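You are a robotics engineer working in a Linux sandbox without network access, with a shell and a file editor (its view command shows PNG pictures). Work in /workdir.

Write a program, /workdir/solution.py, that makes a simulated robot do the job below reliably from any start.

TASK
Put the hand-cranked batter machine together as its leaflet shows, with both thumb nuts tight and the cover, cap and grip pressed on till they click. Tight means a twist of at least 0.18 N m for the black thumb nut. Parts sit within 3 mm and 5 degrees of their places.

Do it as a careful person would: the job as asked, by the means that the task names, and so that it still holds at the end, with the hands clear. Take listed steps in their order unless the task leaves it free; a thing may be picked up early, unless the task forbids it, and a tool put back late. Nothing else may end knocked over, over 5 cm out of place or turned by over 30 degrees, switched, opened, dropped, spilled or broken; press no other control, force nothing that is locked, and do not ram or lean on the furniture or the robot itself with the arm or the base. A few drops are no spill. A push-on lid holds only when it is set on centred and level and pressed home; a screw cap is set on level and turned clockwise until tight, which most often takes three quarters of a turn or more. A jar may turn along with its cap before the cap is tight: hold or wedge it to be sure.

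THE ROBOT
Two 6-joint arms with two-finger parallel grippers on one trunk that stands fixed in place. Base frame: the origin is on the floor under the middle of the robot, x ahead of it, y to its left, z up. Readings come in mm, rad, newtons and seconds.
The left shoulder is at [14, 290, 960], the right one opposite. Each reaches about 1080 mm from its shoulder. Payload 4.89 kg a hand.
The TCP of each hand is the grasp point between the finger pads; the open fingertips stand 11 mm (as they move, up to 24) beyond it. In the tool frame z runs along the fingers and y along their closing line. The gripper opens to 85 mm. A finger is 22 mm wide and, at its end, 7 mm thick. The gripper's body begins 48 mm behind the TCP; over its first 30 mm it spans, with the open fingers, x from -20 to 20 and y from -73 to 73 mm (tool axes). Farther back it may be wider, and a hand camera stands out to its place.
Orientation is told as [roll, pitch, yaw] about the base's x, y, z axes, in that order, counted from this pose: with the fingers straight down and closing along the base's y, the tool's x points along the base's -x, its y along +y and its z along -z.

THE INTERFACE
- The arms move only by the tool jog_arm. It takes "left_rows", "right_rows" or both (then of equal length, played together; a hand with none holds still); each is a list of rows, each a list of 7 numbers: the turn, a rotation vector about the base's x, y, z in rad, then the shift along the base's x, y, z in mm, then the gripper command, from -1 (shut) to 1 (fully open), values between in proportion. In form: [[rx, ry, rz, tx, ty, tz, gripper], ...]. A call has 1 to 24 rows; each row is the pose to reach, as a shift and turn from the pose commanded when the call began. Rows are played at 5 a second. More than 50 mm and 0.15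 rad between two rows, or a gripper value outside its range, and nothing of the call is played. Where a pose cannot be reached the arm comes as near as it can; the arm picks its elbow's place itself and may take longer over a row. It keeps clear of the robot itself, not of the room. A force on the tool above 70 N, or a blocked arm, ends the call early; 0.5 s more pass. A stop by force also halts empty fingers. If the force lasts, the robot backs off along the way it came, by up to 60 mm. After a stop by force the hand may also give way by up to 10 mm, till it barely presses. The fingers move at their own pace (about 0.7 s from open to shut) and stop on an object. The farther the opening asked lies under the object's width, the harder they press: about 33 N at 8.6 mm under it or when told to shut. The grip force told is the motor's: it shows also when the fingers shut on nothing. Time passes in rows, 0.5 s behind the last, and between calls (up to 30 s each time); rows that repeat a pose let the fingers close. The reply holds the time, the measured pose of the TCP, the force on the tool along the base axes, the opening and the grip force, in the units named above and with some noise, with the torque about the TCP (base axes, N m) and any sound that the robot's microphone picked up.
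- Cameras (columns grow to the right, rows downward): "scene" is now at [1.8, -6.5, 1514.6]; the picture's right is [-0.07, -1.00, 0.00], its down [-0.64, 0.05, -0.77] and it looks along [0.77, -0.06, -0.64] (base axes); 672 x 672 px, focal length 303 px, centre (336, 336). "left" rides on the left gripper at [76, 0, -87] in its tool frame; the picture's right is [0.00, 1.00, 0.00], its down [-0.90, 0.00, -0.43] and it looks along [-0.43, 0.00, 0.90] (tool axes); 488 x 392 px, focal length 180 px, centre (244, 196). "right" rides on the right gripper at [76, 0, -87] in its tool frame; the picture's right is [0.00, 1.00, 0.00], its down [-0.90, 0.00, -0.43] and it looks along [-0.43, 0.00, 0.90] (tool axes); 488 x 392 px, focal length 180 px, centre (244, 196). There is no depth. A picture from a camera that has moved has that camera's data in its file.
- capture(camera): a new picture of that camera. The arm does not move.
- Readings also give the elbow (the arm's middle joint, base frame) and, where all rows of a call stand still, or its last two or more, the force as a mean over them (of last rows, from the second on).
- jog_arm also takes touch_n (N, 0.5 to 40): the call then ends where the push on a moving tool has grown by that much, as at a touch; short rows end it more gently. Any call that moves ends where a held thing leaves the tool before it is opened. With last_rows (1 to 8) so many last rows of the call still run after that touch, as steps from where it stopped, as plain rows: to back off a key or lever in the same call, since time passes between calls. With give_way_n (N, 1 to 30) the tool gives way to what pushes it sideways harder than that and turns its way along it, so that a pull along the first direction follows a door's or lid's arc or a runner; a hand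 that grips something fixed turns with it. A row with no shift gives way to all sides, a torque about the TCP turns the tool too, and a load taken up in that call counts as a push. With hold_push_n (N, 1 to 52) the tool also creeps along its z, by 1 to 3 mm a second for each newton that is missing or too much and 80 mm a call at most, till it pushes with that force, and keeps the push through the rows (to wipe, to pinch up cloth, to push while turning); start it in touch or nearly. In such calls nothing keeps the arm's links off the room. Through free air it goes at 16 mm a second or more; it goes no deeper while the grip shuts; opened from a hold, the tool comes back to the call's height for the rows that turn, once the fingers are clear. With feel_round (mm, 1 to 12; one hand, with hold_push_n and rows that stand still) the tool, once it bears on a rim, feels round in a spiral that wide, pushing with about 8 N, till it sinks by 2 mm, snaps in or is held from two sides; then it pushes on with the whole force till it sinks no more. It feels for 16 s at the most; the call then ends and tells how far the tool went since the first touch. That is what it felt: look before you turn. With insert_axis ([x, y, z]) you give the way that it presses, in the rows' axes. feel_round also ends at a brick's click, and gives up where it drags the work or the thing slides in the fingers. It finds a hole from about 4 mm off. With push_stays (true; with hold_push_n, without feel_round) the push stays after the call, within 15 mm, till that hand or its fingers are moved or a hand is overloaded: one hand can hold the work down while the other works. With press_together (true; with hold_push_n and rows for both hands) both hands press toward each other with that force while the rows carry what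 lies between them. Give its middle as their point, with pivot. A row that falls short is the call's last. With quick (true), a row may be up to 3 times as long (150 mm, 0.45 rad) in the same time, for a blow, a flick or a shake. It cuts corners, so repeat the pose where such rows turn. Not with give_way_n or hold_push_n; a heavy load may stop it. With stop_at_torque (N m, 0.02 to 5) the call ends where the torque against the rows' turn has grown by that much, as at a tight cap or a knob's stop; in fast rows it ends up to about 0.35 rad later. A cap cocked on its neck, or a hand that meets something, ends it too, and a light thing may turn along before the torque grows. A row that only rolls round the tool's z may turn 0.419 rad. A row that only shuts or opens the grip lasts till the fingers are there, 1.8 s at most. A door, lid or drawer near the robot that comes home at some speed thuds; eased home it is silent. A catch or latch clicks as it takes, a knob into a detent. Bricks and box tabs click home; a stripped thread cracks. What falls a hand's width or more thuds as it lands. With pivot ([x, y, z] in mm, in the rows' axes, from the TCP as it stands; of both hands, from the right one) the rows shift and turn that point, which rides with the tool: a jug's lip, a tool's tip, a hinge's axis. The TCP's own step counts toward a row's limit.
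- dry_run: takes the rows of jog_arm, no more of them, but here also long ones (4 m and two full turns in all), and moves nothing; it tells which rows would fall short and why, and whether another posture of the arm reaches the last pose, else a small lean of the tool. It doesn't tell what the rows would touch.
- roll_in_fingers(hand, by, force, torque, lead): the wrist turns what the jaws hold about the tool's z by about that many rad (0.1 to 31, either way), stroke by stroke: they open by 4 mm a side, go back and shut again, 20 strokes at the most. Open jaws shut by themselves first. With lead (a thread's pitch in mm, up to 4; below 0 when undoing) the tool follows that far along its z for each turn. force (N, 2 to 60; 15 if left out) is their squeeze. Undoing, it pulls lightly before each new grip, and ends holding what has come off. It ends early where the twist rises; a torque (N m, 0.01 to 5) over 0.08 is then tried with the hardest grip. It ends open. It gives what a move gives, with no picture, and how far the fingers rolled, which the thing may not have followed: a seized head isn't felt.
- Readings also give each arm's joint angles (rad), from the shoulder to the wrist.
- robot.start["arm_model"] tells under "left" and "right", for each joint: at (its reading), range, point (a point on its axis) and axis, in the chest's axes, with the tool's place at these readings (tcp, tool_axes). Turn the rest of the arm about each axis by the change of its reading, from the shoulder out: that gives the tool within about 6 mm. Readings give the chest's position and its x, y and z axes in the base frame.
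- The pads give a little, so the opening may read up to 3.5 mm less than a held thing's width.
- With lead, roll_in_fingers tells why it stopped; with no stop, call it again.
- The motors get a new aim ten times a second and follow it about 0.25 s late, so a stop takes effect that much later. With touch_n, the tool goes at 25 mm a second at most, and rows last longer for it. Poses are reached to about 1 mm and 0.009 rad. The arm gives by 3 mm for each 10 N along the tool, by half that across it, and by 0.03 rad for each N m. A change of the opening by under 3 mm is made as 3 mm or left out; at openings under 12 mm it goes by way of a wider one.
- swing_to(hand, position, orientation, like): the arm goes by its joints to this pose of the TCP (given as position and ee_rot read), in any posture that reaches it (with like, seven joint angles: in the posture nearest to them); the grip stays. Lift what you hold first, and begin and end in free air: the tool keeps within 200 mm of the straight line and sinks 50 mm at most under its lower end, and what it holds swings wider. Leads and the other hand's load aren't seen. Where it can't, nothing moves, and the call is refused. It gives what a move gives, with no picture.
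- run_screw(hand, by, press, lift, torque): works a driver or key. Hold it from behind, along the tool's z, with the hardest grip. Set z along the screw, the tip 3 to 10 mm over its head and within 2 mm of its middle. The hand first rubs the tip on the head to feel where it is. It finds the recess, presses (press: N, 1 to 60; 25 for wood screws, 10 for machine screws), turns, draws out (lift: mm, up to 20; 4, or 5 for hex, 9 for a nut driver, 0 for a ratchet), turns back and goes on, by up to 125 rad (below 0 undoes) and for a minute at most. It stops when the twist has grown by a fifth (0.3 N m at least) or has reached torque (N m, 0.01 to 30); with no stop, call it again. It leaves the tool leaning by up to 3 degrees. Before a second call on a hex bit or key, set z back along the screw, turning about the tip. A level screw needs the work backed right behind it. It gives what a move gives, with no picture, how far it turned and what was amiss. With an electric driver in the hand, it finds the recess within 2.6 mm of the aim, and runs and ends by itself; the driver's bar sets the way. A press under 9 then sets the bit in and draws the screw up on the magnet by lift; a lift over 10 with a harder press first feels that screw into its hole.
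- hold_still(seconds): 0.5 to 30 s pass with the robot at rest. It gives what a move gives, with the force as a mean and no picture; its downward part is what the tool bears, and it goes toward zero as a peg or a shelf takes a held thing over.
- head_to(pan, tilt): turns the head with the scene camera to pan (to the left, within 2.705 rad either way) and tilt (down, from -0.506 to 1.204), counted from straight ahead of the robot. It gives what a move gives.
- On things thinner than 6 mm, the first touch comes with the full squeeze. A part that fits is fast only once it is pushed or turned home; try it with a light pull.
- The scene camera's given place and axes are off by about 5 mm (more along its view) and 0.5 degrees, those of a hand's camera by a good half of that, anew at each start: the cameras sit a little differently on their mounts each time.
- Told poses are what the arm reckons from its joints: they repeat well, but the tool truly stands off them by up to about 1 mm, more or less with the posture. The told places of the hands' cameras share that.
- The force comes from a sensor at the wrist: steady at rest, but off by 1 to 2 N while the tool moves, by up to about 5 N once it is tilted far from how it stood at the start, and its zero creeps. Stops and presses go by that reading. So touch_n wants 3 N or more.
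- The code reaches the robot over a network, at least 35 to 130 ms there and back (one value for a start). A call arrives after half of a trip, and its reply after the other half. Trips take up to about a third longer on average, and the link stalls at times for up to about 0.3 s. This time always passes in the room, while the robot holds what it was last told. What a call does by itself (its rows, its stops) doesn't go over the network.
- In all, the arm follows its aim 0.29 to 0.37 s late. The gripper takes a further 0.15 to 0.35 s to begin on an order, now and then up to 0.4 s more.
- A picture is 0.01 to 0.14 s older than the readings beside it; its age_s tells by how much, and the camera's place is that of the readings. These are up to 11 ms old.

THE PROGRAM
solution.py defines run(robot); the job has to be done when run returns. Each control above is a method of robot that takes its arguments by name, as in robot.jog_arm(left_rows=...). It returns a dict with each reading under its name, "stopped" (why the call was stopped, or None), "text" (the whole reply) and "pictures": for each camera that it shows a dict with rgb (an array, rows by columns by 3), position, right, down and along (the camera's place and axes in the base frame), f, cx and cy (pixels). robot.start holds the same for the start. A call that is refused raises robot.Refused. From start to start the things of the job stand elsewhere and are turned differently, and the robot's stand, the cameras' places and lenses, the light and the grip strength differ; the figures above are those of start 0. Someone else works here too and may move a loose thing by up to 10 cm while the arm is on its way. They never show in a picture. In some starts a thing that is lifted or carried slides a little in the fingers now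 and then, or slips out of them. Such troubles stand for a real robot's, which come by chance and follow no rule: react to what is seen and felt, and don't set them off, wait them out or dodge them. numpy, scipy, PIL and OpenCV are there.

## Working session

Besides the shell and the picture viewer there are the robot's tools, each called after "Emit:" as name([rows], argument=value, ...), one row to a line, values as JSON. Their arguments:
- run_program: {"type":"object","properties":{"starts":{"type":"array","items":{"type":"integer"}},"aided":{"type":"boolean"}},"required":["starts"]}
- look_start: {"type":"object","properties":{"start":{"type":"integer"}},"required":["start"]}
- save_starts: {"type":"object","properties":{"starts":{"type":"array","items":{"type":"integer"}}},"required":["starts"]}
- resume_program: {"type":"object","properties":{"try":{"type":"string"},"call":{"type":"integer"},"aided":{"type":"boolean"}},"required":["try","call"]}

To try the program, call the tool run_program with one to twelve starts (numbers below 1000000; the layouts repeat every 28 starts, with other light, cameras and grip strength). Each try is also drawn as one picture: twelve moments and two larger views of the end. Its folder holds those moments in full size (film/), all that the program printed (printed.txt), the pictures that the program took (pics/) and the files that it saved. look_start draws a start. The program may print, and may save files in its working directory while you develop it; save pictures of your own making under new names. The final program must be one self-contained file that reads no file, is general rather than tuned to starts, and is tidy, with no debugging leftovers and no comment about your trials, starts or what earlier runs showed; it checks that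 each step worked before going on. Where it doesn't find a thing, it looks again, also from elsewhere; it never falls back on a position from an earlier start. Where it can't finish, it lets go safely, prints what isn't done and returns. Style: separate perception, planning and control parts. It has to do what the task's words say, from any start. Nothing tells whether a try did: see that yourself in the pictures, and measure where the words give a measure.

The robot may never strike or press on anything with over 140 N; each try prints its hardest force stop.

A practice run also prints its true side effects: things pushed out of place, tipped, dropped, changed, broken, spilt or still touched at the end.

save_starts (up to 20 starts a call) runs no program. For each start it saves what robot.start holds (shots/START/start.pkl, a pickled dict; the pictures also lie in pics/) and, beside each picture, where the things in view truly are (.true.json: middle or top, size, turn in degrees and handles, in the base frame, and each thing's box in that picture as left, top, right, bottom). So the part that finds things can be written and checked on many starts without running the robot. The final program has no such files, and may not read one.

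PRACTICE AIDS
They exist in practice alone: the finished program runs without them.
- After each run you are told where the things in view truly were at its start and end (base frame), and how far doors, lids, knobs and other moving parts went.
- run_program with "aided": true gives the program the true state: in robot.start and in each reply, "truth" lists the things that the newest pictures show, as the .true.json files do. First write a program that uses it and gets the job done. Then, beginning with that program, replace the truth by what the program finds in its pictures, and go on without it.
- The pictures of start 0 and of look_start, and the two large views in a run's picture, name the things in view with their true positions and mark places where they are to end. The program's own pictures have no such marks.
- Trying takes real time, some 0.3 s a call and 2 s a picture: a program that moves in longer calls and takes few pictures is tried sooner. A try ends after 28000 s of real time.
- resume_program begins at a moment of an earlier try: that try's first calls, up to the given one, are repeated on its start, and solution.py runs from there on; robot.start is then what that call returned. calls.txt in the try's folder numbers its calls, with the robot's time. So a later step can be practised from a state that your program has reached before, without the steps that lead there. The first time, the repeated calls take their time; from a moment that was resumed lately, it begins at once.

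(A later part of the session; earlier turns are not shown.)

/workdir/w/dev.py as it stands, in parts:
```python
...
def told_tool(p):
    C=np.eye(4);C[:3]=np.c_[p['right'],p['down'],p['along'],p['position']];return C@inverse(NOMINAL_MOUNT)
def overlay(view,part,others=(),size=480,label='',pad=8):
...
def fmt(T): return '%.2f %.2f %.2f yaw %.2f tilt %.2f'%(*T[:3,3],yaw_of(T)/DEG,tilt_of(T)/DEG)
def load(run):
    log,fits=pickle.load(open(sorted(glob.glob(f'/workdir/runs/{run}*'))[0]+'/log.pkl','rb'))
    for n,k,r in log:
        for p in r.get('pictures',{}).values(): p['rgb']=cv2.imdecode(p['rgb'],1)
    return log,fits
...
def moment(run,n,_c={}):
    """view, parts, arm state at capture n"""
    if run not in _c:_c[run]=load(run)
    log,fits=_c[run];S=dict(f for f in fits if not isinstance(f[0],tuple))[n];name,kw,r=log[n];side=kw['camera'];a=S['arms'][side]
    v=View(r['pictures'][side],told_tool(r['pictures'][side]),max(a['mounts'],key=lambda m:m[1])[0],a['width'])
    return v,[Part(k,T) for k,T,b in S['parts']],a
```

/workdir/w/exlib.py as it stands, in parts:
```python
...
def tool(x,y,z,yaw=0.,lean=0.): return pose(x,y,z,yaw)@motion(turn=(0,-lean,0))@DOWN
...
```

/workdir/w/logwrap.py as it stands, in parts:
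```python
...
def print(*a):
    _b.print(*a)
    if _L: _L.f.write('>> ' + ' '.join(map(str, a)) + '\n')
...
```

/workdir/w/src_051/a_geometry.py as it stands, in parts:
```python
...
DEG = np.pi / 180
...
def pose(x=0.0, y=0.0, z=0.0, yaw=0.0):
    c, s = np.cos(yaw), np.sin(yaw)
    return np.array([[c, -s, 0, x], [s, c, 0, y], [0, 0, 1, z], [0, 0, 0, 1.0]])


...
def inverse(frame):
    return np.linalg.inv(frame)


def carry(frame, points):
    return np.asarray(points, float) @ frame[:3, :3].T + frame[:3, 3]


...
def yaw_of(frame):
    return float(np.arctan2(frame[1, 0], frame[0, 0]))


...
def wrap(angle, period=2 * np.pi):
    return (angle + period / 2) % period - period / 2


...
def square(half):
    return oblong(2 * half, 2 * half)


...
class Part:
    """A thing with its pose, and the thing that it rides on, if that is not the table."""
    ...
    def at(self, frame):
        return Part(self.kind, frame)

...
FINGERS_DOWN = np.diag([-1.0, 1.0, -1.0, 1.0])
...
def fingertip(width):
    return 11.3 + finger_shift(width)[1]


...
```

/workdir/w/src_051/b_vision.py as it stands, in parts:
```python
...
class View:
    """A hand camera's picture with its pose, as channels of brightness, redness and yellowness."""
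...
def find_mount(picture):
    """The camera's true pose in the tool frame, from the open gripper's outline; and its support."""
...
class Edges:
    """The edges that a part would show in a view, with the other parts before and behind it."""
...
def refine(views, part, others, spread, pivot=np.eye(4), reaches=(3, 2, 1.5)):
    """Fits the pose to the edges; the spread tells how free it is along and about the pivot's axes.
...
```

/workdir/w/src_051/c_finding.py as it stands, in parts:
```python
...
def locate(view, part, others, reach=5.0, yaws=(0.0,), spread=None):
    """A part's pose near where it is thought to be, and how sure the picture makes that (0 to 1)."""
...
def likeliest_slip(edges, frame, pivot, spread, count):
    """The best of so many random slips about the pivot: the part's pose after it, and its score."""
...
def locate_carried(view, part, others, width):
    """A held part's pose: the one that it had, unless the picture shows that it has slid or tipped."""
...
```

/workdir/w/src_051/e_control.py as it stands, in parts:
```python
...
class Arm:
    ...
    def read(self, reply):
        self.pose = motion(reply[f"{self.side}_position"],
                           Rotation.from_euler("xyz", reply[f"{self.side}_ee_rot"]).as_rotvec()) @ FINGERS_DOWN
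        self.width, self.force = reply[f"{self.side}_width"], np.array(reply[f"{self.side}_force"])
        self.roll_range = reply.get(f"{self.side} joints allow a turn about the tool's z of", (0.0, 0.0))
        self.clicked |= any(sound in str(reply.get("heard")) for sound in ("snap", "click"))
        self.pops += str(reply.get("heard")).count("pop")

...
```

Emit:
run_program(starts=[248,249,250,251,252,253,254,255,256,257,258,259])

```text
start 248: the program ran to its end; ended at 926 s after 428 calls; force stops 0; side effects: none; picture: runs/051_start248/film.png
truly, at the start (base frame, mm): batter machine stand middle [774.0, -55.0, 813.0], turned -90.0 degrees; enamel batter bowl middle [735.0, 278.0, 786.0], turned -66.0 degrees; gear bridge middle [921.0, 231.0, 762.0], turned -101.0 degrees; paddle beater middle [893.0, -333.0, 809.0], turned -92.0 degrees; small gear middle [647.0, -200.0, 746.0], turned -110.0 degrees; paddle beater middle [890.0, -414.0, 809.0], turned -92.0 degrees; small gear middle [855.0, -237.0, 746.0], turned -60.0 degrees; large gear middle [654.0, -307.0, 764.0], turned -89.0 degrees; crank arm middle [669.0, 72.0, 755.0], turned -87.0 degrees; black thumb nut middle [610.0, 47.0, 748.0], turned -101.0 degrees; black thumb nut middle [638.0, -48.0, 748.0], turned -79.0 degrees; gear cover middle [761.0, -349.0, 754.0], turned -97.0 degrees; red hub cap middle [938.0, -181.0, 747.0], turned -128.0 degrees; wooden crank grip middle [618.0, -117.0, 758.0], turned -82.0 degrees
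truly, at the end (base frame, mm): batter machine stand middle [774.0, -55.0, 813.0], turned -90.0 degrees; enamel batter bowl middle [773.0, -56.0, 802.0], turned -126.0 degrees; gear bridge middle [774.0, -55.0, 874.0], turned -90.0 degrees; paddle beater middle [774.0, -15.0, 839.0], turned -91.0 degrees; small gear middle [774.0, -14.0, 883.0], turned 89.0 degrees; paddle beater middle [774.0, -95.0, 839.0], turned -90.0 degrees; small gear middle [774.0, -96.0, 883.0], turned -90.0 degrees; large gear middle [773.0, -55.0, 899.0], turned -90.0 degrees; crank arm middle [773.0, -81.0, 918.0], turned -90.0 degrees; black thumb nut middle [775.0, 49.0, 882.0], turned -114.0 degrees; black thumb nut middle [773.0, -159.0, 882.0], turned -81.0 degrees; gear cover middle [774.0, -55.0, 888.0], turned -91.0 degrees; red hub cap middle [773.0, -55.0, 922.0], turned -128.0 degrees; wooden crank grip middle [773.0, -110.0, 930.0], turned -83.0 degrees; beater holder middle [892.0, -373.0, 792.0], turned -92.0 degrees
left beater: it slipped out of the fingers
large gear: it slipped out of the fingers
large gear: it slipped out of the fingers
The batter machine is together.

start 249: the program ran to its end; ended at 740 s after 360 calls; force stops 0; side effects: none; picture: runs/051_start249/film.png
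truly, at the start (base frame, mm): batter machine stand middle [750.0, -15.0, 813.0], turned -94.0 degrees; enamel batter bowl middle [720.0, 243.0, 786.0], turned -113.0 degrees; gear bridge middle [897.0, 223.0, 762.0], turned -92.0 degrees; paddle beater middle [959.0, -353.0, 809.0], turned -103.0 degrees; small gear middle [643.0, -222.0, 746.0], turned -68.0 degrees; paddle beater middle [941.0, -432.0, 809.0], turned -103.0 degrees; small gear middle [749.0, -220.0, 746.0], turned -103.0 degrees; large gear middle [662.0, -309.0, 764.0], turned -83.0 degrees; crank arm middle [606.0, 78.0, 755.0], turned -90.0 degrees; black thumb nut middle [627.0, -3.0, 748.0], turned -100.0 degrees; black thumb nut middle [645.0, -83.0, 748.0], turned -88.0 degrees; gear cover middle [756.0, -349.0, 754.0], turned -88.0 degrees; red hub cap middle [876.0, -215.0, 747.0], turned -56.0 degrees; wooden crank grip middle [631.0, -133.0, 758.0], turned -99.0 degrees; beater holder middle [950.0, -392.0, 792.0], turned -103.0 degrees
truly, at the end (base frame, mm): batter machine stand middle [750.0, -15.0, 813.0], turned -94.0 degrees; enamel batter bowl middle [750.0, -16.0, 802.0], turned -147.0 degrees; gear bridge middle [750.0, -16.0, 874.0], turned -94.0 degrees; paddle beater middle [754.0, 24.0, 839.0], turned -95.0 degrees; small gear middle [747.0, -57.0, 883.0], turned -94.0 degrees; paddle beater middle [747.0, -57.0, 839.0], turned -94.0 degrees; small gear middle [754.0, 25.0, 883.0], turned 85.0 degrees; large gear middle [750.0, -17.0, 899.0], turned -94.0 degrees; crank arm middle [748.0, -43.0, 918.0], turned -94.0 degrees; black thumb nut middle [758.0, 88.0, 882.0], turned -106.0 degrees; black thumb nut middle [742.0, -119.0, 882.0], turned -137.0 degrees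; gear cover middle [750.0, -16.0, 888.0], turned -94.0 degrees; red hub cap middle [750.0, -17.0, 922.0], turned -105.0 degrees; wooden crank grip middle [746.0, -72.0, 930.0], turned -88.0 degrees
bowl: it isn't where it was
The batter machine is together.

start 250: the program ran to its end; ended at 743 s after 347 calls; force stops 0; side effects: none; picture: runs/051_start250/film.png
truly, at the start (base frame, mm): batter machine stand middle [785.0, -40.0, 813.0], turned -87.0 degrees; enamel batter bowl middle [714.0, 263.0, 786.0], turned -105.0 degrees; gear bridge middle [928.0, 237.0, 762.0], turned -95.0 degrees; paddle beater middle [886.0, -351.0, 809.0], turned -62.0 degrees; small gear middle [657.0, -257.0, 746.0], turned -123.0 degrees; paddle beater middle [924.0, -422.0, 809.0], turned -62.0 degrees; small gear middle [722.0, -203.0, 746.0], turned -82.0 degrees; large gear middle [647.0, -339.0, 764.0], turned -111.0 degrees; crank arm middle [644.0, 80.0, 755.0], turned -123.0 degrees; black thumb nut middle [641.0, 2.0, 748.0], turned -76.0 degrees; black thumb nut middle [681.0, -47.0, 748.0], turned -96.0 degrees; gear cover middle [761.0, -354.0, 754.0], turned -114.0 degrees; red hub cap middle [794.0, -256.0, 747.0], turned -90.0 degrees; wooden crank grip middle [647.0, -129.0, 758.0], turned -103.0 degrees; beater holder middle [905.0, -386.0, 792.0], turned -62.0 degrees; samovar urn middle [786.0, -695.0, 796.0], turned -90.0 degrees
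truly, at the end (base frame, mm): batter machine stand middle [785.0, -40.0, 813.0], turned -87.0 degrees; enamel batter bowl middle [784.0, -41.0, 802.0], turned -160.0 degrees; gear bridge middle [786.0, -40.0, 874.0], turned -87.0 degrees; paddle beater middle [784.0, 0.0, 839.0], turned -87.0 degrees; small gear middle [788.0, -81.0, 883.0], turned -87.0 degrees; paddle beater middle [788.0, -81.0, 839.0], turned -87.0 degrees; small gear middle [784.0, 0.0, 883.0], turned 93.0 degrees; large gear middle [786.0, -41.0, 899.0], turned -87.0 degrees; crank arm middle [787.0, -67.0, 918.0], turned -87.0 degrees; black thumb nut middle [790.0, -144.0, 882.0], turned -13.0 degrees; black thumb nut middle [780.0, 64.0, 882.0], turned -96.0 degrees; gear cover middle [786.0, -40.0, 888.0], turned -87.0 degrees; red hub cap middle [786.0, -41.0, 922.0], turned -162.0 degrees; wooden crank grip middle [788.0, -96.0, 930.0], turned -114.0 degrees
The batter machine is together.

start 251: the program ran to its end; ended at 725 s after 350 calls; force stops 0; side effects: none; picture: runs/051_start251/film.png
truly, at the start (base frame, mm): batter machine stand middle [822.0, -41.0, 813.0], turned -74.0 degrees; enamel batter bowl middle [731.0, 268.0, 786.0], turned -82.0 degrees; gear bridge middle [932.0, 240.0, 762.0], turned -84.0 degrees; paddle beater middle [980.0, -291.0, 809.0], turned -95.0 degrees; small gear middle [653.0, -264.0, 746.0], turned -99.0 degrees; paddle beater middle [972.0, -372.0, 809.0], turned -95.0 degrees; small gear middle [689.0, -198.0, 746.0], turned -117.0 degrees; large gear middle [685.0, -347.0, 764.0], turned -75.0 degrees; crank arm middle [690.0, 66.0, 755.0], turned -94.0 degrees; black thumb nut middle [620.0, 64.0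, 748.0], turned -86.0 degrees; black thumb nut middle [650.0, -60.0, 748.0], turned -72.0 degrees; gear cover middle [798.0, -344.0, 754.0], turned -102.0 degrees; red hub cap middle [795.0, -239.0, 747.0], turned -74.0 degrees; wooden crank grip middle [636.0, -187.0, 758.0], turned -109.0 degrees; samovar urn middle [786.0, -695.0, 796.0], turned -90.0 degrees; vent ring middle [670.0, -770.0, 752.0], turned -90.0 degrees
truly, at the end (base frame, mm): batter machine stand middle [822.0, -41.0, 813.0], turned -74.0 degrees; enamel batter bowl middle [823.0, -42.0, 802.0], turned -152.0 degrees; gear bridge middle [823.0, -41.0, 874.0], turned -74.0 degrees; paddle beater middle [812.0, -2.0, 839.0], turned -74.0 degrees; small gear middle [835.0, -81.0, 883.0], turned -74.0 degrees; paddle beater middle [835.0, -80.0, 839.0], turned -74.0 degrees; small gear middle [812.0, -2.0, 883.0], turned 106.0 degrees; large gear middle [823.0, -42.0, 899.0], turned -74.0 degrees; crank arm middle [830.0, -68.0, 918.0], turned -74.0 degrees; black thumb nut middle [794.0, 59.0, 882.0], turned -48.0 degrees; black thumb nut middle [851.0, -141.0, 882.0], turned -75.0 degrees; gear cover middle [823.0, -41.0, 888.0], turned -75.0 degrees; red hub cap middle [823.0, -42.0, 922.0], turned -149.0 degrees; wooden crank grip middle [838.0, -96.0, 930.0], turned -109.0 degrees
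The batter machine is together.

start 252: the program ran to its end; ended at 732 s after 346 calls; force stops 0; side effects: none; picture: runs/051_start252/film.png
truly, at the start (base frame, mm): batter machine stand middle [790.0, -27.0, 813.0], turned -84.0 degrees; enamel batter bowl middle [708.0, 271.0, 786.0], turned -113.0 degrees; gear bridge middle [933.0, 213.0, 762.0], turned -92.0 degrees; paddle beater middle [917.0, -322.0, 809.0], turned -112.0 degrees; small gear middle [679.0, -235.0, 746.0], turned -64.0 degrees; paddle beater middle [887.0, -397.0, 809.0], turned -112.0 degrees; small gear middle [853.0, -212.0, 746.0], turned -83.0 degrees; large gear middle [645.0, -322.0, 764.0], turned -113.0 degrees; crank arm middle [658.0, 107.0, 755.0], turned -77.0 degrees; black thumb nut middle [649.0, 5.0, 748.0], turned -107.0 degrees; black thumb nut middle [670.0, -82.0, 748.0], turned -91.0 degrees; gear cover middle [758.0, -367.0, 754.0], turned -90.0 degrees; wooden crank grip middle [658.0, -161.0, 758.0], turned -108.0 degrees; drying rest middle [933.0, 213.0, 746.0], turned -92.0 degrees
truly, at the end (base frame, mm): batter machine stand middle [790.0, -27.0, 813.0], turned -84.0 degrees; enamel batter bowl middle [789.0, -28.0, 802.0], turned -168.0 degrees; gear bridge middle [790.0, -27.0, 874.0], turned -84.0 degrees; paddle beater middle [786.0, 13.0, 839.0], turned -84.0 degrees; small gear middle [795.0, -67.0, 883.0], turned -83.0 degrees; paddle beater middle [795.0, -67.0, 839.0], turned -84.0 degrees; small gear middle [786.0, 14.0, 883.0], turned 96.0 degrees; large gear middle [790.0, -28.0, 899.0], turned -84.0 degrees; crank arm middle [793.0, -54.0, 918.0], turned -85.0 degrees; black thumb nut middle [779.0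, 77.0, 882.0], turned -151.0 degrees; black thumb nut middle [801.0, -130.0, 882.0], turned -96.0 degrees; gear cover middle [790.0, -27.0, 888.0], turned -85.0 degrees; red hub cap middle [790.0, -28.0, 922.0], turned -174.0 degrees; wooden crank grip middle [795.0, -83.0, 930.0], turned -102.0 degrees
The batter machine is together.

start 253: the program ran to its end; ended at 764 s after 365 calls; force stops 0; side effects: none; picture: runs/051_start253/film.png
truly, at the start (base frame, mm): batter machine stand middle [790.0, -32.0, 813.0], turned -110.0 degrees; enamel batter bowl middle [738.0, 290.0, 786.0], turned -77.0 degrees; gear bridge middle [908.0, 252.0, 762.0], turned -88.0 degrees; paddle beater middle [936.0, -300.0, 809.0], turned -112.0 degrees; small gear middle [624.0, -194.0, 746.0], turned -70.0 degrees; paddle beater middle [906.0, -375.0, 809.0], turned -112.0 degrees; small gear middle [688.0, -209.0, 746.0], turned -89.0 degrees; large gear middle [667.0, -301.0, 764.0], turned -107.0 degrees; crank arm middle [639.0, 118.0, 755.0], turned -88.0 degrees; black thumb nut middle [649.0, 20.0, 748.0], turned -91.0 degrees; black thumb nut middle [650.0, -47.0, 748.0], turned -107.0 degrees; gear cover middle [798.0, -376.0, 754.0], turned -93.0 degrees; red hub cap middle [932.0, -149.0, 747.0], turned -86.0 degrees; wooden crank grip middle [646.0, -124.0, 758.0], turned -82.0 degrees; beater holder middle [921.0, -338.0, 792.0], turned -112.0 degrees; samovar urn middle [786.0, -695.0, 796.0], turned -90.0 degrees
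truly, at the end (base frame, mm): batter machine stand middle [790.0, -32.0, 813.0], turned -110.0 degrees; enamel batter bowl middle [790.0, -32.0, 802.0], turned -129.0 degrees; gear bridge middle [791.0, -32.0, 874.0], turned -110.0 degrees; paddle beater middle [804.0, 6.0, 839.0], turned -110.0 degrees; small gear middle [778.0, -71.0, 883.0], turned -110.0 degrees; paddle beater middle [778.0, -70.0, 839.0], turned -110.0 degrees; small gear middle [804.0, 6.0, 883.0], turned 70.0 degrees; large gear middle [791.0, -33.0, 899.0], turned -110.0 degrees; crank arm middle [782.0, -58.0, 918.0], turned -110.0 degrees; black thumb nut middle [825.0, 66.0, 882.0], turned -112.0 degrees; black thumb nut middle [755.0, -130.0, 882.0], turned -159.0 degrees; gear cover middle [791.0, -32.0, 888.0], turned -106.0 degrees; red hub cap middle [791.0, -33.0, 922.0], turned -76.0 degrees; wooden crank grip middle [772.0, -85.0, 930.0], turned -87.0 degrees
left thumb nut: it isn't where it was
The batter machine is together.

start 254: the program ran to its end; ended at 777 s after 373 calls; force stops 0; side effects: none; picture: runs/051_start254/film.png
truly, at the start (base frame, mm): batter machine stand middle [800.0, -39.0, 813.0], turned -85.0 degrees; enamel batter bowl middle [728.0, 260.0, 786.0], turned -88.0 degrees; gear bridge middle [909.0, 251.0, 762.0], turned -103.0 degrees; paddle beater middle [901.0, -312.0, 809.0], turned -97.0 degrees; small gear middle [668.0, -221.0, 746.0], turned -90.0 degrees; paddle beater middle [892.0, -393.0, 809.0], turned -97.0 degrees; small gear middle [739.0, -236.0, 746.0], turned -96.0 degrees; large gear middle [638.0, -296.0, 764.0], turned -74.0 degrees; crank arm middle [635.0, 121.0, 755.0], turned -110.0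 degrees; black thumb nut middle [619.0, 9.0, 748.0], turned -114.0 degrees; black thumb nut middle [676.0, -71.0, 748.0], turned -81.0 degrees; gear cover middle [729.0, -376.0, 754.0], turned -86.0 degrees; red hub cap middle [696.0, -147.0, 747.0], turned -100.0 degrees; wooden crank grip middle [642.0, -154.0, 758.0], turned -114.0 degrees
truly, at the end (base frame, mm): batter machine stand middle [800.0, -39.0, 813.0], turned -85.0 degrees; enamel batter bowl middle [800.0, -40.0, 802.0], turned -157.0 degrees; gear bridge middle [800.0, -40.0, 874.0], turned -85.0 degrees; paddle beater middle [797.0, 0.0, 839.0], turned -85.0 degrees; small gear middle [804.0, -80.0, 883.0], turned -85.0 degrees; paddle beater middle [804.0, -80.0, 839.0], turned -84.0 degrees; small gear middle [797.0, 0.0, 883.0], turned 96.0 degrees; large gear middle [800.0, -41.0, 899.0], turned -85.0 degrees; crank arm middle [803.0, -67.0, 918.0], turned -85.0 degrees; black thumb nut middle [809.0, -143.0, 882.0], turned -68.0 degrees; black thumb nut middle [790.0, 64.0, 882.0], turned -86.0 degrees; gear cover middle [800.0, -40.0, 888.0], turned -85.0 degrees; red hub cap middle [800.0, -41.0, 922.0], turned -94.0 degrees; wooden crank grip middle [805.0, -96.0, 930.0], turned -116.0 degrees
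left small gear: it slipped out of the fingers
The batter machine is together.

start 255: the program ran to its end; ended at 807 s after 373 calls; force stops 0; side effects: none; picture: runs/051_start255/film.png
truly, at the start (base frame, mm): batter machine stand middle [756.0, -25.0, 813.0], turned -90.0 degrees; enamel batter bowl middle [687.0, 260.0, 786.0], turned -100.0 degrees; gear bridge middle [890.0, 253.0, 762.0], turned -72.0 degrees; paddle beater middle [998.0, -322.0, 809.0], turned -90.0 degrees; small gear middle [652.0, -190.0, 746.0], turned -75.0 degrees; paddle beater middle [998.0, -403.0, 809.0], turned -90.0 degrees; small gear middle [744.0, -205.0, 746.0], turned -75.0 degrees; large gear middle [680.0, -329.0, 764.0], turned -114.0 degrees; crank arm middle [642.0, 109.0, 755.0], turned -68.0 degrees; black thumb nut middle [653.0, 19.0, 748.0], turned -101.0 degrees; black thumb nut middle [626.0, -71.0, 748.0], turned -86.0 degrees; gear cover middle [895.0, -255.0, 754.0], turned -81.0 degrees; red hub cap middle [885.0, -142.0, 747.0], turned -73.0 degrees; wooden crank grip middle [633.0, -130.0, 758.0], turned -82.0 degrees
truly, at the end (base frame, mm): batter machine stand middle [755.0, -25.0, 813.0], turned -90.0 degrees; enamel batter bowl middle [755.0, -26.0, 802.0], turned -147.0 degrees; gear bridge middle [756.0, -25.0, 874.0], turned -90.0 degrees; paddle beater middle [755.0, 15.0, 839.0], turned -90.0 degrees; small gear middle [755.0, -67.0, 883.0], turned -90.0 degrees; paddle beater middle [755.0, -66.0, 839.0], turned -90.0 degrees; small gear middle [755.0, 16.0, 883.0], turned 90.0 degrees; large gear middle [755.0, -26.0, 899.0], turned -90.0 degrees; crank arm middle [755.0, -52.0, 918.0], turned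 -90.0 degrees; black thumb nut middle [756.0, 79.0, 882.0], turned -104.0 degrees; black thumb nut middle [755.0, -129.0, 882.0], turned -163.0 degrees; gear cover middle [756.0, -25.0, 888.0], turned -90.0 degrees; red hub cap middle [755.0, -26.0, 922.0], turned 47.0 degrees; wooden crank grip middle [755.0, -81.0, 930.0], turned -83.0 degrees
bridge: it slipped out of the fingers
The batter machine is together.

start 256: the program ran to its end; ended at 733 s after 343 calls; force stops 0; side effects: none; picture: runs/051_start256/film.png
truly, at the start (base frame, mm): batter machine stand middle [772.0, -30.0, 813.0], turned -77.0 degrees; enamel batter bowl middle [706.0, 231.0, 786.0], turned -74.0 degrees; gear bridge middle [875.0, 263.0, 762.0], turned -90.0 degrees; paddle beater middle [976.0, -289.0, 809.0], turned -88.0 degrees; small gear middle [640.0, -183.0, 746.0], turned -69.0 degrees; paddle beater middle [978.0, -370.0, 809.0], turned -88.0 degrees; small gear middle [700.0, -230.0, 746.0], turned -77.0 degrees; large gear middle [674.0, -339.0, 764.0], turned -107.0 degrees; crank arm middle [619.0, 74.0, 755.0], turned -79.0 degrees; black thumb nut middle [651.0, -6.0, 748.0], turned -92.0 degrees; black thumb nut middle [634.0, -66.0, 748.0], turned -77.0 degrees; gear cover middle [833.0, -305.0, 754.0], turned -93.0 degrees; wooden crank grip middle [638.0, -116.0, 758.0], turned -82.0 degrees; samovar urn middle [786.0, -695.0, 796.0], turned -90.0 degrees; beater holder middle [977.0, -330.0, 792.0], turned -88.0 degrees; drying rest middle [875.0, 263.0, 746.0], turned -90.0 degrees
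truly, at the end (base frame, mm): batter machine stand middle [772.0, -30.0, 813.0], turned -77.0 degrees; enamel batter bowl middle [773.0, -29.0, 802.0], turned -93.0 degrees; gear bridge middle [773.0, -30.0, 874.0], turned -77.0 degrees; paddle beater middle [764.0, 10.0, 839.0], turned -77.0 degrees; small gear middle [765.0, 11.0, 883.0], turned 103.0 degrees; paddle beater middle [783.0, -69.0, 839.0], turned -77.0 degrees; small gear middle [783.0, -70.0, 883.0], turned -77.0 degrees; large gear middle [773.0, -30.0, 899.0], turned -77.0 degrees; crank arm middle [779.0, -56.0, 918.0], turned -77.0 degrees; black thumb nut middle [749.0, 71.0, 882.0], turned -94.0 degrees; black thumb nut middle [796.0, -131.0, 882.0], turned -138.0 degrees; gear cover middle [773.0, -30.0, 888.0], turned -77.0 degrees; red hub cap middle [773.0, -30.0, 922.0], turned -43.0 degrees; wooden crank grip middle [786.0, -84.0, 930.0], turned -98.0 degrees
The batter machine is together.

start 257: the program ran to its end; ended at 699 s after 340 calls; force stops 0; side effects: none; picture: runs/051_start257/film.png
truly, at the start (base frame, mm): batter machine stand middle [765.0, -35.0, 813.0], turned -81.0 degrees; enamel batter bowl middle [690.0, 238.0, 786.0], turned -93.0 degrees; gear bridge middle [903.0, 259.0, 762.0], turned -107.0 degrees; paddle beater middle [944.0, -342.0, 809.0], turned -84.0 degrees; small gear middle [635.0, -203.0, 746.0], turned -93.0 degrees; paddle beater middle [953.0, -423.0, 809.0], turned -84.0 degrees; small gear middle [696.0, -208.0, 746.0], turned -80.0 degrees; large gear middle [641.0, -295.0, 764.0], turned -69.0 degrees; crank arm middle [650.0, 87.0, 755.0], turned -89.0 degrees; black thumb nut middle [638.0, 9.0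, 748.0], turned -94.0 degrees; black thumb nut middle [628.0, -60.0, 748.0], turned -88.0 degrees; gear cover middle [773.0, -319.0, 754.0], turned -62.0 degrees; red hub cap middle [922.0, -187.0, 747.0], turned -85.0 degrees; wooden crank grip middle [641.0, -156.0, 758.0], turned -86.0 degrees
truly, at the end (base frame, mm): batter machine stand middle [765.0, -35.0, 813.0], turned -81.0 degrees; enamel batter bowl middle [765.0, -34.0, 802.0], turned -115.0 degrees; gear bridge middle [765.0, -35.0, 874.0], turned -80.0 degrees; paddle beater middle [758.0, 5.0, 839.0], turned -80.0 degrees; small gear middle [771.0, -76.0, 883.0], turned -80.0 degrees; paddle beater middle [771.0, -75.0, 839.0], turned -80.0 degrees; small gear middle [758.0, 6.0, 883.0], turned 99.0 degrees; large gear middle [765.0, -35.0, 899.0], turned -80.0 degrees; crank arm middle [769.0, -61.0, 918.0], turned -80.0 degrees; black thumb nut middle [747.0, 68.0, 882.0], turned -69.0 degrees; black thumb nut middle [782.0, -137.0, 882.0], turned -109.0 degrees; gear cover middle [765.0, -35.0, 888.0], turned -81.0 degrees; red hub cap middle [765.0, -36.0, 922.0], turned -60.0 degrees; wooden crank grip middle [774.0, -90.0, 930.0], turned -92.0 degrees
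The batter machine is together.

start 258: the program ran to its end; ended at 746 s after 346 calls; force stops 0; side effects: none; picture: runs/051_start258/film.png
truly, at the start (base frame, mm): batter machine stand middle [763.0, -2.0, 813.0], turned -90.0 degrees; enamel batter bowl middle [709.0, 260.0, 786.0], turned -78.0 degrees; gear bridge middle [900.0, 213.0, 762.0], turned -92.0 degrees; paddle beater middle [881.0, -335.0, 809.0], turned -95.0 degrees; small gear middle [630.0, -199.0, 746.0], turned -82.0 degrees; paddle beater middle [875.0, -416.0, 809.0], turned -95.0 degrees; small gear middle [787.0, -164.0, 746.0], turned -89.0 degrees; large gear middle [685.0, -329.0, 764.0], turned -84.0 degrees; crank arm middle [613.0, 106.0, 755.0], turned -102.0 degrees; black thumb nut middle [654.0, -1.0, 748.0], turned -103.0 degrees; black thumb nut middle [653.0, -56.0, 748.0], turned -101.0 degrees; gear cover middle [898.0, -207.0, 754.0], turned -77.0 degrees; red hub cap middle [699.0, -242.0, 747.0], turned -122.0 degrees; wooden crank grip middle [605.0, -53.0, 758.0], turned -94.0 degrees; beater holder middle [878.0, -376.0, 792.0], turned -95.0 degrees
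truly, at the end (base frame, mm): batter machine stand middle [763.0, -2.0, 813.0], turned -90.0 degrees; enamel batter bowl middle [764.0, -2.0, 802.0], turned -109.0 degrees; gear bridge middle [764.0, -2.0, 874.0], turned -90.0 degrees; paddle beater middle [764.0, 38.0, 839.0], turned -89.0 degrees; small gear middle [764.0, -44.0, 883.0], turned -89.0 degrees; paddle beater middle [764.0, -43.0, 839.0], turned -90.0 degrees; small gear middle [764.0, 38.0, 883.0], turned 90.0 degrees; large gear middle [764.0, -3.0, 899.0], turned -89.0 degrees; crank arm middle [764.0, -29.0, 918.0], turned -89.0 degrees; black thumb nut middle [763.0, 102.0, 882.0], turned -122.0 degrees; black thumb nut middle [764.0, -106.0, 882.0], turned -117.0 degrees; gear cover middle [764.0, -2.0, 888.0], turned -90.0 degrees; red hub cap middle [764.0, -3.0, 922.0], turned -16.0 degrees; wooden crank grip middle [764.0, -58.0, 930.0], turned -94.0 degrees; beater holder middle [878.0, -376.0, 792.0], turned -95.0 degrees
The batter machine is together.

start 259: the program ran to its end; ended at 726 s after 339 calls; force stops 0; side effects: none; picture: runs/051_start259/film.png
truly, at the start (base frame, mm): batter machine stand middle [806.0, -52.0, 813.0], turned -92.0 degrees; enamel batter bowl middle [680.0, 216.0, 786.0], turned -88.0 degrees; gear bridge middle [877.0, 276.0, 762.0], turned -86.0 degrees; paddle beater middle [919.0, -241.0, 809.0], turned -103.0 degrees; small gear middle [665.0, -203.0, 746.0], turned -106.0 degrees; paddle beater middle [901.0, -321.0, 809.0], turned -103.0 degrees; small gear middle [721.0, -228.0, 746.0], turned -88.0 degrees; large gear middle [675.0, -348.0, 764.0], turned -100.0 degrees; crank arm middle [701.0, 24.0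, 755.0], turned -95.0 degrees; black thumb nut middle [690.0, -117.0, 748.0], turned -93.0 degrees; black thumb nut middle [622.0, -6.0, 748.0], turned -91.0 degrees; gear cover middle [765.0, -331.0, 754.0], turned -88.0 degrees; red hub cap middle [812.0, -238.0, 747.0], turned -118.0 degrees; wooden crank grip middle [627.0, -122.0, 758.0], turned -76.0 degrees; beater holder middle [910.0, -281.0, 792.0], turned -103.0 degrees
truly, at the end (base frame, mm): batter machine stand middle [806.0, -52.0, 813.0], turned -92.0 degrees; enamel batter bowl middle [806.0, -51.0, 802.0], turned -59.0 degrees; gear bridge middle [807.0, -52.0, 874.0], turned -92.0 degrees; paddle beater middle [808.0, -11.0, 839.0], turned -93.0 degrees; small gear middle [806.0, -93.0, 883.0], turned -92.0 degrees; paddle beater middle [806.0, -93.0, 839.0], turned -92.0 degrees; small gear middle [808.0, -11.0, 883.0], turned 88.0 degrees; large gear middle [807.0, -52.0, 899.0], turned -94.0 degrees; crank arm middle [805.0, -79.0, 918.0], turned -94.0 degrees; black thumb nut middle [802.0, -156.0, 882.0], turned -94.0 degrees; black thumb nut middle [810.0, 52.0, 882.0], turned 162.0 degrees; gear cover middle [807.0, -52.0, 888.0], turned -92.0 degrees; red hub cap middle [807.0, -53.0, 922.0], turned -131.0 degrees; wooden crank grip middle [803.0, -108.0, 930.0], turned -78.0 degrees
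The batter machine is together.
```

```bash
cd /workdir && ls runs/051_start253 runs/051_start253/pics | tr '\n' ' ' | sed 's/[0-9]*_[a-z]*\.json //g'; sed -n 1,4p runs/051_start253/calls.txt | cut -c1-300; grep -n '"cover"' -A6 src/a_geometry.py | head -40; grep -n "COVER" src/a_geometry.py
```

```text
runs/051_start253: calls.txt film film.png pics printed.txt solution.py  runs/051_start253/pics: 000_left.png 000_right.png 000_scene.png 004_right.png 006_right.png 010_left.png 013_left.png 018_left.png 023_left.png 027_left.png 032_left.png 035_left.png 040_left.png 045_left.png 050_left.png 056_left.png 060_left.png 065_left.png 069_right.png 072_right.png 078_left.png 080_left.png 083_left.png 087_left.png 092_left.png 095_left.png 139_left.png 144_right.png 149_right.png 152_right.png 192_right.png 196_right.png 200_right.png 204_right.png 211_right.png 215_right.png 219_right.png 223_right.png 226_right.png 233_right.png 236_right.png 240_right.png 243_right.png 247_right.png 250_right.png 254_right.png 257_right.png 262_right.png 264_right.png 268_right.png 271_right.png 275_right.png 279_right.png 283_right.png 285_right.png 289_right.png 292_right.png 296_right.png 300_right.png 304_right.png 308_right.png 311_right.png 328_right.png 332_right.png 334_right.png 336_right.png 340_right.png 344_right.png 348_right.png 351_right.png 355_right.png 359_right.png 362_right.png 379_right.png 383_right.png 387_right.png 391_right.png 408_right.png 1 2.5 s jog_arm
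2 5.2 s jog_arm
3 5.2 s capture
4 7.6 s jog_arm
198:    "cover": prism("clear", 0, 27.5, COVER_OUTLINE, arc(10)),
199-    "crank": prism("steel", 0, CRANK_TOP, CRANK_OUTLINE, square(5.3))
200-    + turned("steel", [(CRANK_TOP, 4), (28.5, 4), (30, 3)], CRANK_LENGTH),
201-    "cap": turned("red", [(0, 9.1), (10, 9.1), (13, 6.8), (14, 3)], flat_top=False),
202-    "grip": turned("brown", [(0, 9), (4, 9), (8, 8.5), (18, 12), (25, 13), (31, 11.5), (35, 7), (36, 3)],
203-                   flat_top=False),
204-    "rest": prism("wood", 0, REST_TOP, oblong(100, 12), oblong(12, 84, x=56), oblong(12, 84, x=-56), step=1),
161:COVER_OUTLINE = mirrored(np.r_[arc(21, SLOT_X, 0, 0, 90, 12), arc(34.3, 0, 0, 37.8, 90, 12)])
198:    "cover": prism("clear", 0, 27.5, COVER_OUTLINE, arc(10)),
```

View /workdir/runs/051_start253/film.png

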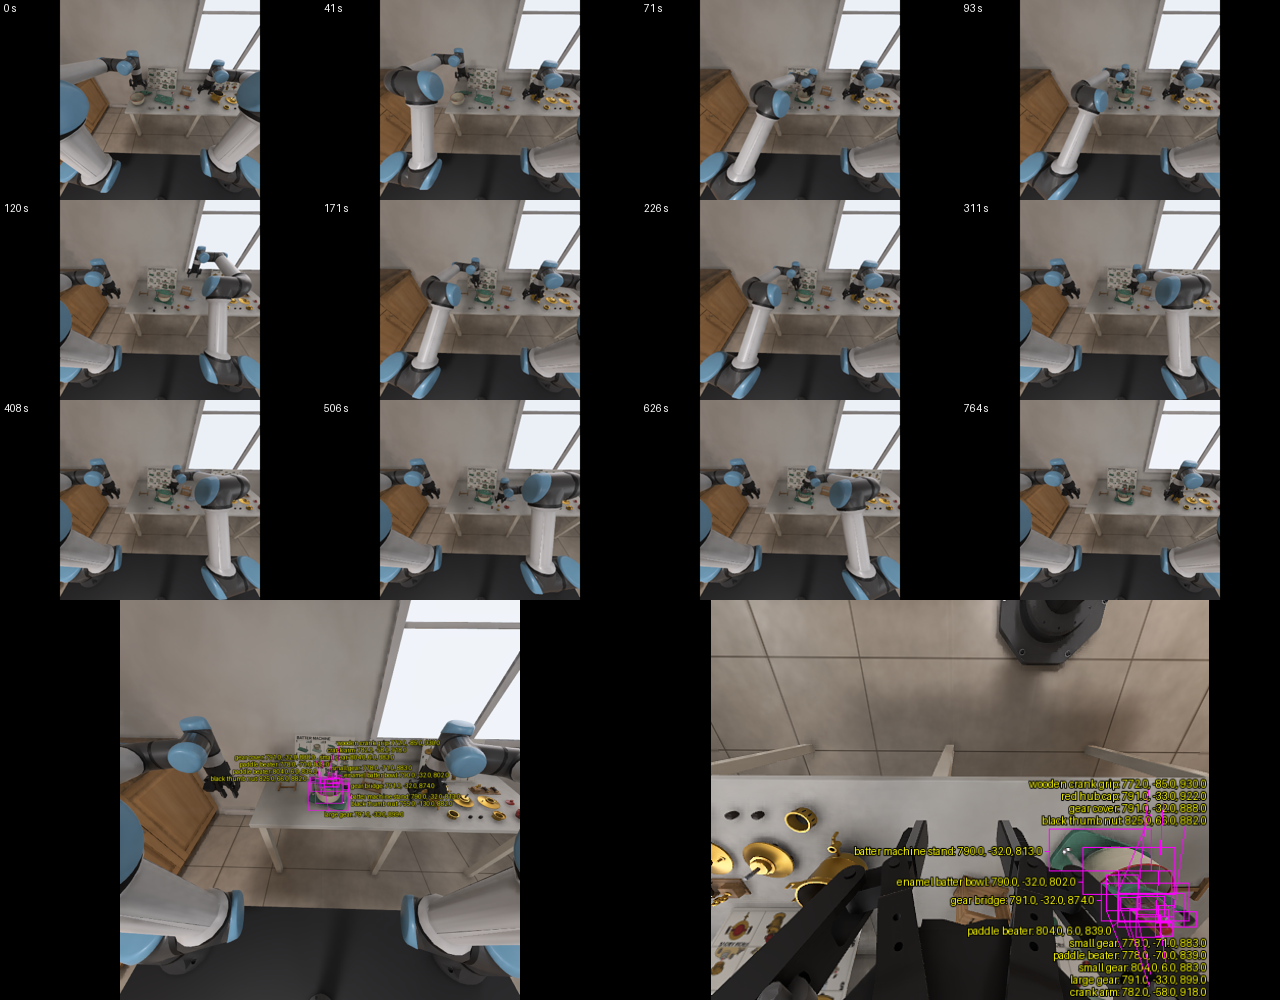

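```bash
cd /workdir && python - <<'E'
from PIL import Image,ImageDraw
import json,numpy as np
ns=[304,308,311,328,340,344]
W=Image.new('RGB',(488*3,392*2))
for i,n in enumerate(ns):
    im=Image.open(f'runs/051_start253/pics/{n}_right.png').convert('RGB');ImageDraw.Draw(im).text((3,3),str(n),fill=(255,255,0));W.paste(im,(i%3*488,i//3*392))
    j=json.load(open(f'runs/051_start253/pics/{n}_right.json'));print(n,{k:j[k] for k in j if k in('position','right','along')})
W.save('w/a.png')
E
```

```text
304 {'position': [755.5, -462.6, 882.1], 'right': [-0.8951, 0.4458, 0.004], 'along': [0.287, 0.5829, -0.7601]}
308 {'position': [754.3, -463.5, 837.2], 'right': [-0.895, 0.4463, 0.0037], 'along': [0.2875, 0.5828, -0.76]}
311 {'position': [763.2, -60.7, 1047.2], 'right': [-0.7261, 0.6876, -0.0001], 'along': [0.4493, 0.4744, -0.7571]}
328 {'position': [738.0, -87.4, 1038.8], 'right': [-0.7249, 0.6888, 0.0012], 'along': [0.2943, 0.3112, -0.9036]}
340 {'position': [641.9, 42.1, 852.8], 'right': [-0.9991, -0.042, 0.0005], 'along': [-0.0186, 0.4342, -0.9006]}
344 {'position': [756.4, -128.1, 1064.3], 'right': [-0.941, 0.3382, 0.0013], 'along': [0.1445, 0.4055, -0.9026]}
```

View /workdir/w/a.png

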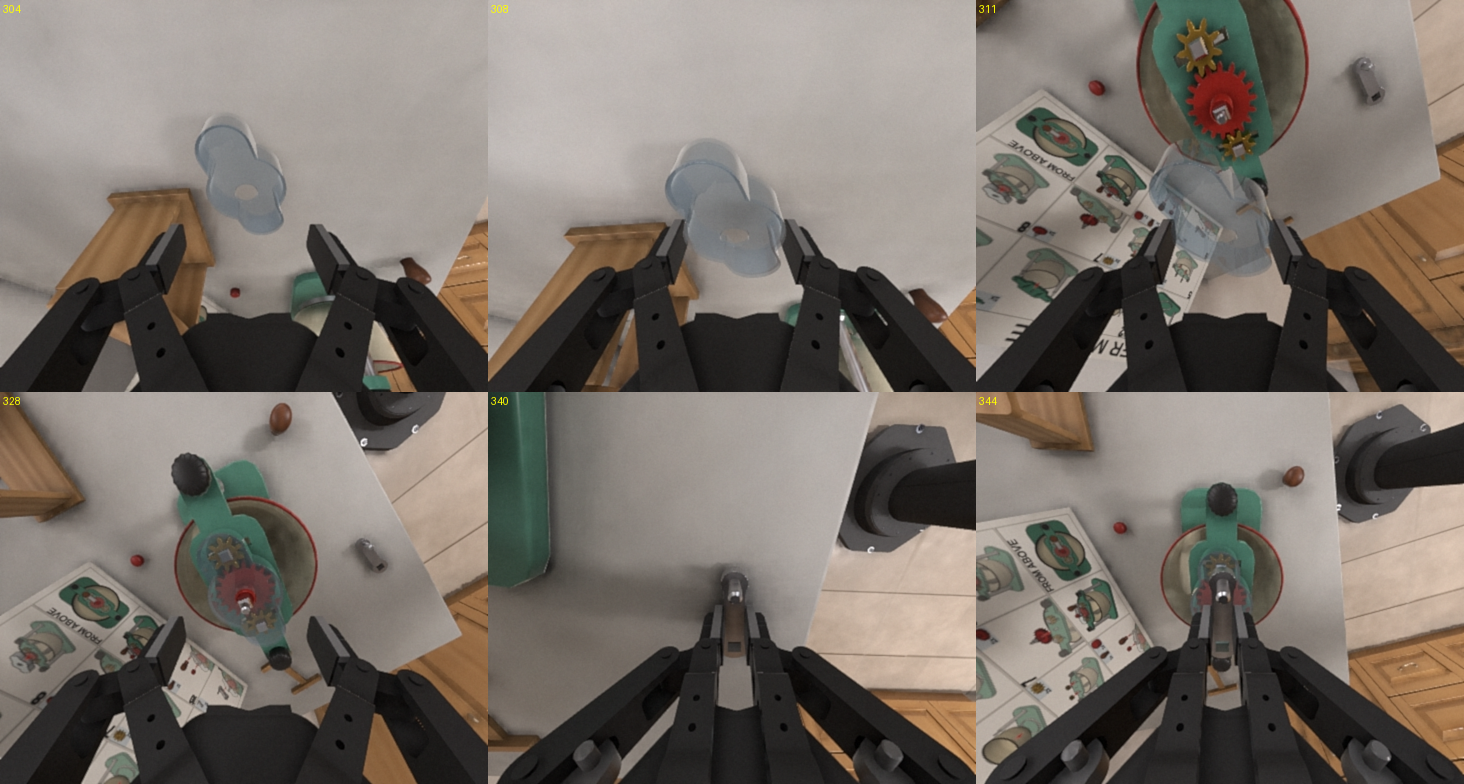

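```bash
cd /workdir && cat > w/t58.py <<'E'
exec(open('w/dev.py').read())
def pic(run,n,s='right'):
    j=json.load(open(f'runs/{run}/pics/{n:03d}_{s}.json'));j['rgb']=np.array(Image.open(f'runs/{run}/pics/{n:03d}_{s}.png').convert('RGB'));return j
if __name__=='__main__':
    run='051_start253';p=pic(run,4);print({k:v for k,v in p.items() if k!='rgb'})
    M=find_mount(p)[0];ims=[]
    V=lambda n,w:View(pic(run,n),told_tool(pic(run,n)),M,w)
    for n,w,T in ((304,85,pose(798,-376,740,-93*DEG)),(308,68.5,pose(798,-376,740,-93*DEG)),(311,68.5,None),(328,85,pose(791,-32,874,-110*DEG)),(351,29,pose(791,-32,874,-110*DEG)),(379,50,pose(791,-32,874,-110*DEG)),(408,50,pose(791,-32,874,-110*DEG))):
        v=V(n,w)
        if T is None: T=v.tool@inverse(hold)
        f,q=locate(v,Part('cover',T),[],3.0,np.arange(-6,7,2)*DEG);hold=inverse(f)@v.tool;print(n,fmt(f),round(q,2))
        ims.append(overlay(v,Part('cover',f),size=360,label=str(n)))
    W=Image.new('RGB',(1440,720))
    for i,im in enumerate(ims): W.paste(im,(i%4*360,i//4*360))
    W.save('w/a.png')
E
python w/t58.py; sed -n 268,296p runs/051_start253/calls.txt | tr '\n' ';'
```

```text
{'position': [702.9, -149.9, 1116.5], 'right': [-0.0003, 1.0, 0.0029], 'down': [0.9032, -0.0009, 0.4292], 'along': [0.4292, 0.0028, -0.9032], 'f': 180.0, 'cx': 244.0, 'cy': 196.0, 'age_s': 0.023}
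304 797.57 -376.32 740.00 yaw -92.84 tilt 0.00 0.78
308 797.28 -376.30 740.00 yaw -92.87 tilt 0.00 0.71
311 829.90 9.73 950.43 yaw -106.50 tilt 0.24 0.74
328 790.54 -32.03 874.00 yaw -105.84 tilt 0.00 0.73
351 790.55 -31.91 874.00 yaw -105.57 tilt 0.00 0.7
379 790.24 -31.98 874.00 yaw -105.46 tilt 0.00 0.7
408 790.00 -32.71 874.00 yaw -105.42 tilt 0.00 0.61
268 608.5 s capture;269 609.9 s jog_arm;270 615.8 s jog_arm;271 615.8 s capture;272 618.0 s jog_arm;273 619.3 s jog_arm;274 624.5 s jog_arm;275 625.8 s jog_arm;276 627.3 s jog_arm;277 628.6 s jog_arm;278 630.3 s jog_arm;279 631.5 s jog_arm;280 633.5 s jog_arm;281 635.1 s jog_arm;282 636.2 s jog_arm;283 637.7 s jog_arm;284 638.8 s jog_arm;285 640.1 s jog_arm;286 641.6 s jog_arm;287 641.7 s capture;288 644.5 s jog_arm;289 646.0 s jog_arm;290 648.5 s jog_arm;291 648.6 s capture;292 650.8 s jog_arm;293 650.8 s capture;294 652.9 s jog_arm;295 652.9 s capture;296 653.9 s jog_arm;
```

```bash
cd /workdir && cat > w/t59.py <<'E'
exec(open('w/dev.py').read())
import re
from multiprocessing import Pool
note=lambda *a:None
def job(d):
    run=d[5:];txt=open(d+'/calls_log.txt').read();out=[]
    for m in re.finditer(r'#(\d+) capture \| TRUE ([-\d.]+),([-\d.]+) z([\d.]+) yaw ([-\d.]+) tilt (\d+)\n\s+carried cover',txt):
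        try: v,P,a=moment(run,int(m.group(1)))
        except Exception as e: continue
        held=Part('cover',v.tool@inverse(a['hold']));others=[p for p in P if p.kind!='cover']
        out.append((run,v,held,others,a['width'],a['hold'],[float(x) for x in m.groups()[1:]]))
    moment.__defaults__[0].clear()
    return out
if __name__=='__main__':
    ds=[d for d in sorted(glob.glob('runs/0[2-5]*')) if os.path.exists(d+'/log.pkl') and d[5:8]>='022']
    with Pool(4) as p: R=sum(p.map(job,ds),[])
    pickle.dump([(r[0],r[1].__dict__,r[2].pose,[(p.kind,p.pose) for p in r[3]],*r[4:]) for r in R],open('w/covers.pkl','wb'))
    for run,v,held,others,w,hold,t in R:
        e=wrap(t[3]*DEG-yaw_of(held.pose),np.pi)/DEG;py=wrap(yaw_of(hold@FINGERS_DOWN),np.pi)/DEG
        if abs(e)>0.9 or abs(py)>5: print(run,'pinch yaw %.0f w %.1f err %.1f'%(py,w,e))
    print(len(R))
E
python w/t59.py
```

```text
022_start21 pinch yaw -12 w 67.5 err 0.1
022_start22 pinch yaw -12 w 68.0 err 0.2
022_start23 pinch yaw -12 w 68.0 err -0.3
022_start25 pinch yaw -12 w 67.6 err 0.6
022_start26 pinch yaw -12 w 67.6 err 0.1
022_start27 pinch yaw -12 w 67.5 err 0.3
022_start28 pinch yaw -12 w 68.0 err -0.3
022_start29 pinch yaw -23 w 68.8 err 0.7
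022_start30 pinch yaw -12 w 68.0 err -0.7
022_start31 pinch yaw -12 w 67.7 err 0.3
025_start45 pinch yaw -12 w 67.7 err 0.3
025_start46 pinch yaw -12 w 67.7 err -0.2
025_start47 pinch yaw -12 w 67.7 err 0.1
025_start60 pinch yaw -12 w 67.6 err -0.1
044_start300 pinch yaw -12 w 67.7 err 0.1
044_start301 pinch yaw -12 w 67.5 err 0.4
044_start301 pinch yaw -12 w 67.5 err 0.1
044_start302 pinch yaw -12 w 67.5 err -0.4
044_start303 pinch yaw -12 w 67.7 err -0.2
044_start304 pinch yaw -12 w 67.6 err 0.5
044_start305 pinch yaw -24 w 68.8 err 0.2
044_start306 pinch yaw -12 w 67.6 err -0.0
044_start307 pinch yaw 24 w 68.8 err -0.6
044_start308 pinch yaw -12 w 67.6 err -0.0
045_start310 pinch yaw -12 w 68.1 err 0.5
045_start311 pinch yaw -12 w 67.6 err -0.1
045_start312 pinch yaw -12 w 67.6 err 0.2
045_start314 pinch yaw 12 w 67.5 err -0.3
045_start315 pinch yaw -12 w 67.6 err 0.2
045_start316 pinch yaw -12 w 68.0 err 0.1
045_start319 pinch yaw 24 w 68.8 err 0.7
046_start311 pinch yaw -12 w 67.6 err -0.0
046_start313 pinch yaw 12 w 67.5 err 0.1
046_start314 pinch yaw 24 w 67.9 err -8.1
046_start314 pinch yaw 24 w 67.9 err -8.5
046_start315 pinch yaw -12 w 67.6 err 0.3
046_start318 pinch yaw 12 w 67.7 err 0.2
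046_start319 pinch yaw -12 w 67.6 err 0.3
046_start321 pinch yaw -12 w 67.7 err 0.4
049_start320 pinch yaw 11 w 67.6 err 0.4
049_start322 pinch yaw 12 w 67.6 err -0.1
049_start322 pinch yaw 12 w 67.6 err 0.6
049_start323 pinch yaw -11 w 67.6 err -0.4
049_start324 pinch yaw 24 w 68.7 err -0.2
049_start325 pinch yaw -24 w 68.8 err 0.5
049_start326 pinch yaw -12 w 67.6 err -0.5
049_start327 pinch yaw -12 w 67.9 err -0.2
049_start328 pinch yaw 12 w 68.0 err -0.0
050_start129 pinch yaw -23 w 68.8 err -0.0
050_start30 pinch yaw -12 w 68.0 err -0.6
050_start323 pinch yaw -12 w 67.6 err 0.1
050_start329 pinch yaw -12 w 67.6 err -0.2
050_start330 pinch yaw -12 w 67.6 err 0.5
050_start41 pinch yaw -12 w 67.5 err -0.0
56
```

```bash
cd /workdir && cat > w/t60.py <<'E'
__name__='x';exec(open('w/t58.py').read())
note=lambda *a:None
def carried2(view, part, others, width):
    pivot = inverse(part.pose) @ pose(*carry(view.tool, (0, 0, fingertip(width) - 6)), yaw_of(view.tool))
    droop = 0.004; swivel = 0.08
    firm, slid, tipped = np.array([(0.4, 0.3, 0.4, 0.004, 0.004, 0.004), (0.6, 0.3, 5, 0.004, 0.004, swivel),
                                   (1.5, 0.4, 5, droop, 0.1, 0.004)])
    edges = Edges(view, part, others, most=400)
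    result, (_, best) = part.pose, likeliest_slip(edges, part.pose, pivot, firm, 1000)
    g=[]
    for spread, count, lead in ((slid, 4000, 8), (tipped, 15000, 22)):
        frame, score = likeliest_slip(edges, part.pose, pivot, spread, count);g.append(round(score-best))
        if score > best + lead:
            result, best = refine([view], part.at(frame), others, spread / 2, pivot, (5, 3, 2, 1.5))[0], score
    return result,g
R=pickle.load(open('w/covers.pkl','rb'));E=[]
for run,vd,T,others,w,hold,t in R:
    v=View.__new__(View);v.__dict__=vd;O=[Part(k,p) for k,p in others if p is not None]
    err=lambda f:wrap(t[3]*DEG-yaw_of(f),np.pi)/DEG
    a=locate_carried(v,Part('cover',T),O,w);b,g=carried2(v,Part('cover',T),O,w)
    cs=[carried2(v,Part('cover',T@pose(yaw=s*DEG)),O,w)[0] for s in (-3,4)]
    xy=lambda f:np.hypot(f[0,3]-t[0],f[1,3]-t[1])
    E.append([err(a),err(b),*map(err,cs),xy(a),xy(b)])
    if np.abs(E[-1][:4]).max()>1.3: print(run,np.array(E[-1]),g)
print(np.sqrt(np.mean(np.square(E),0)))
run='051_start253';M=find_mount(pic(run,4))[0];V=lambda n,w:View(pic(run,n),told_tool(pic(run,n)),M,w)
hold=inverse(pose(797.28,-376.3,740,-92.87*DEG))@V(308,68.5).tool;v=V(311,68.5);r=carried2(v,Part('cover',v.tool@inverse(hold)),[],68.5);print(fmt(v.tool@inverse(hold)),fmt(r[0]),r[1])
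E
python w/t60.py
```

```text
046_start314 [ -7.6   -7.6   -5.02 -11.9    1.5    1.5 ] [41, 50]
046_start314 [ -8.46  -8.46  -5.47 -19.68   0.49   0.49] [4, 17]
[1.56 1.55 1.05 3.09 0.81 0.87]
830.29 10.28 950.43 yaw -109.80 tilt 0.24 830.71 10.34 949.25 yaw -106.34 tilt 0.38 [34, -29]
```

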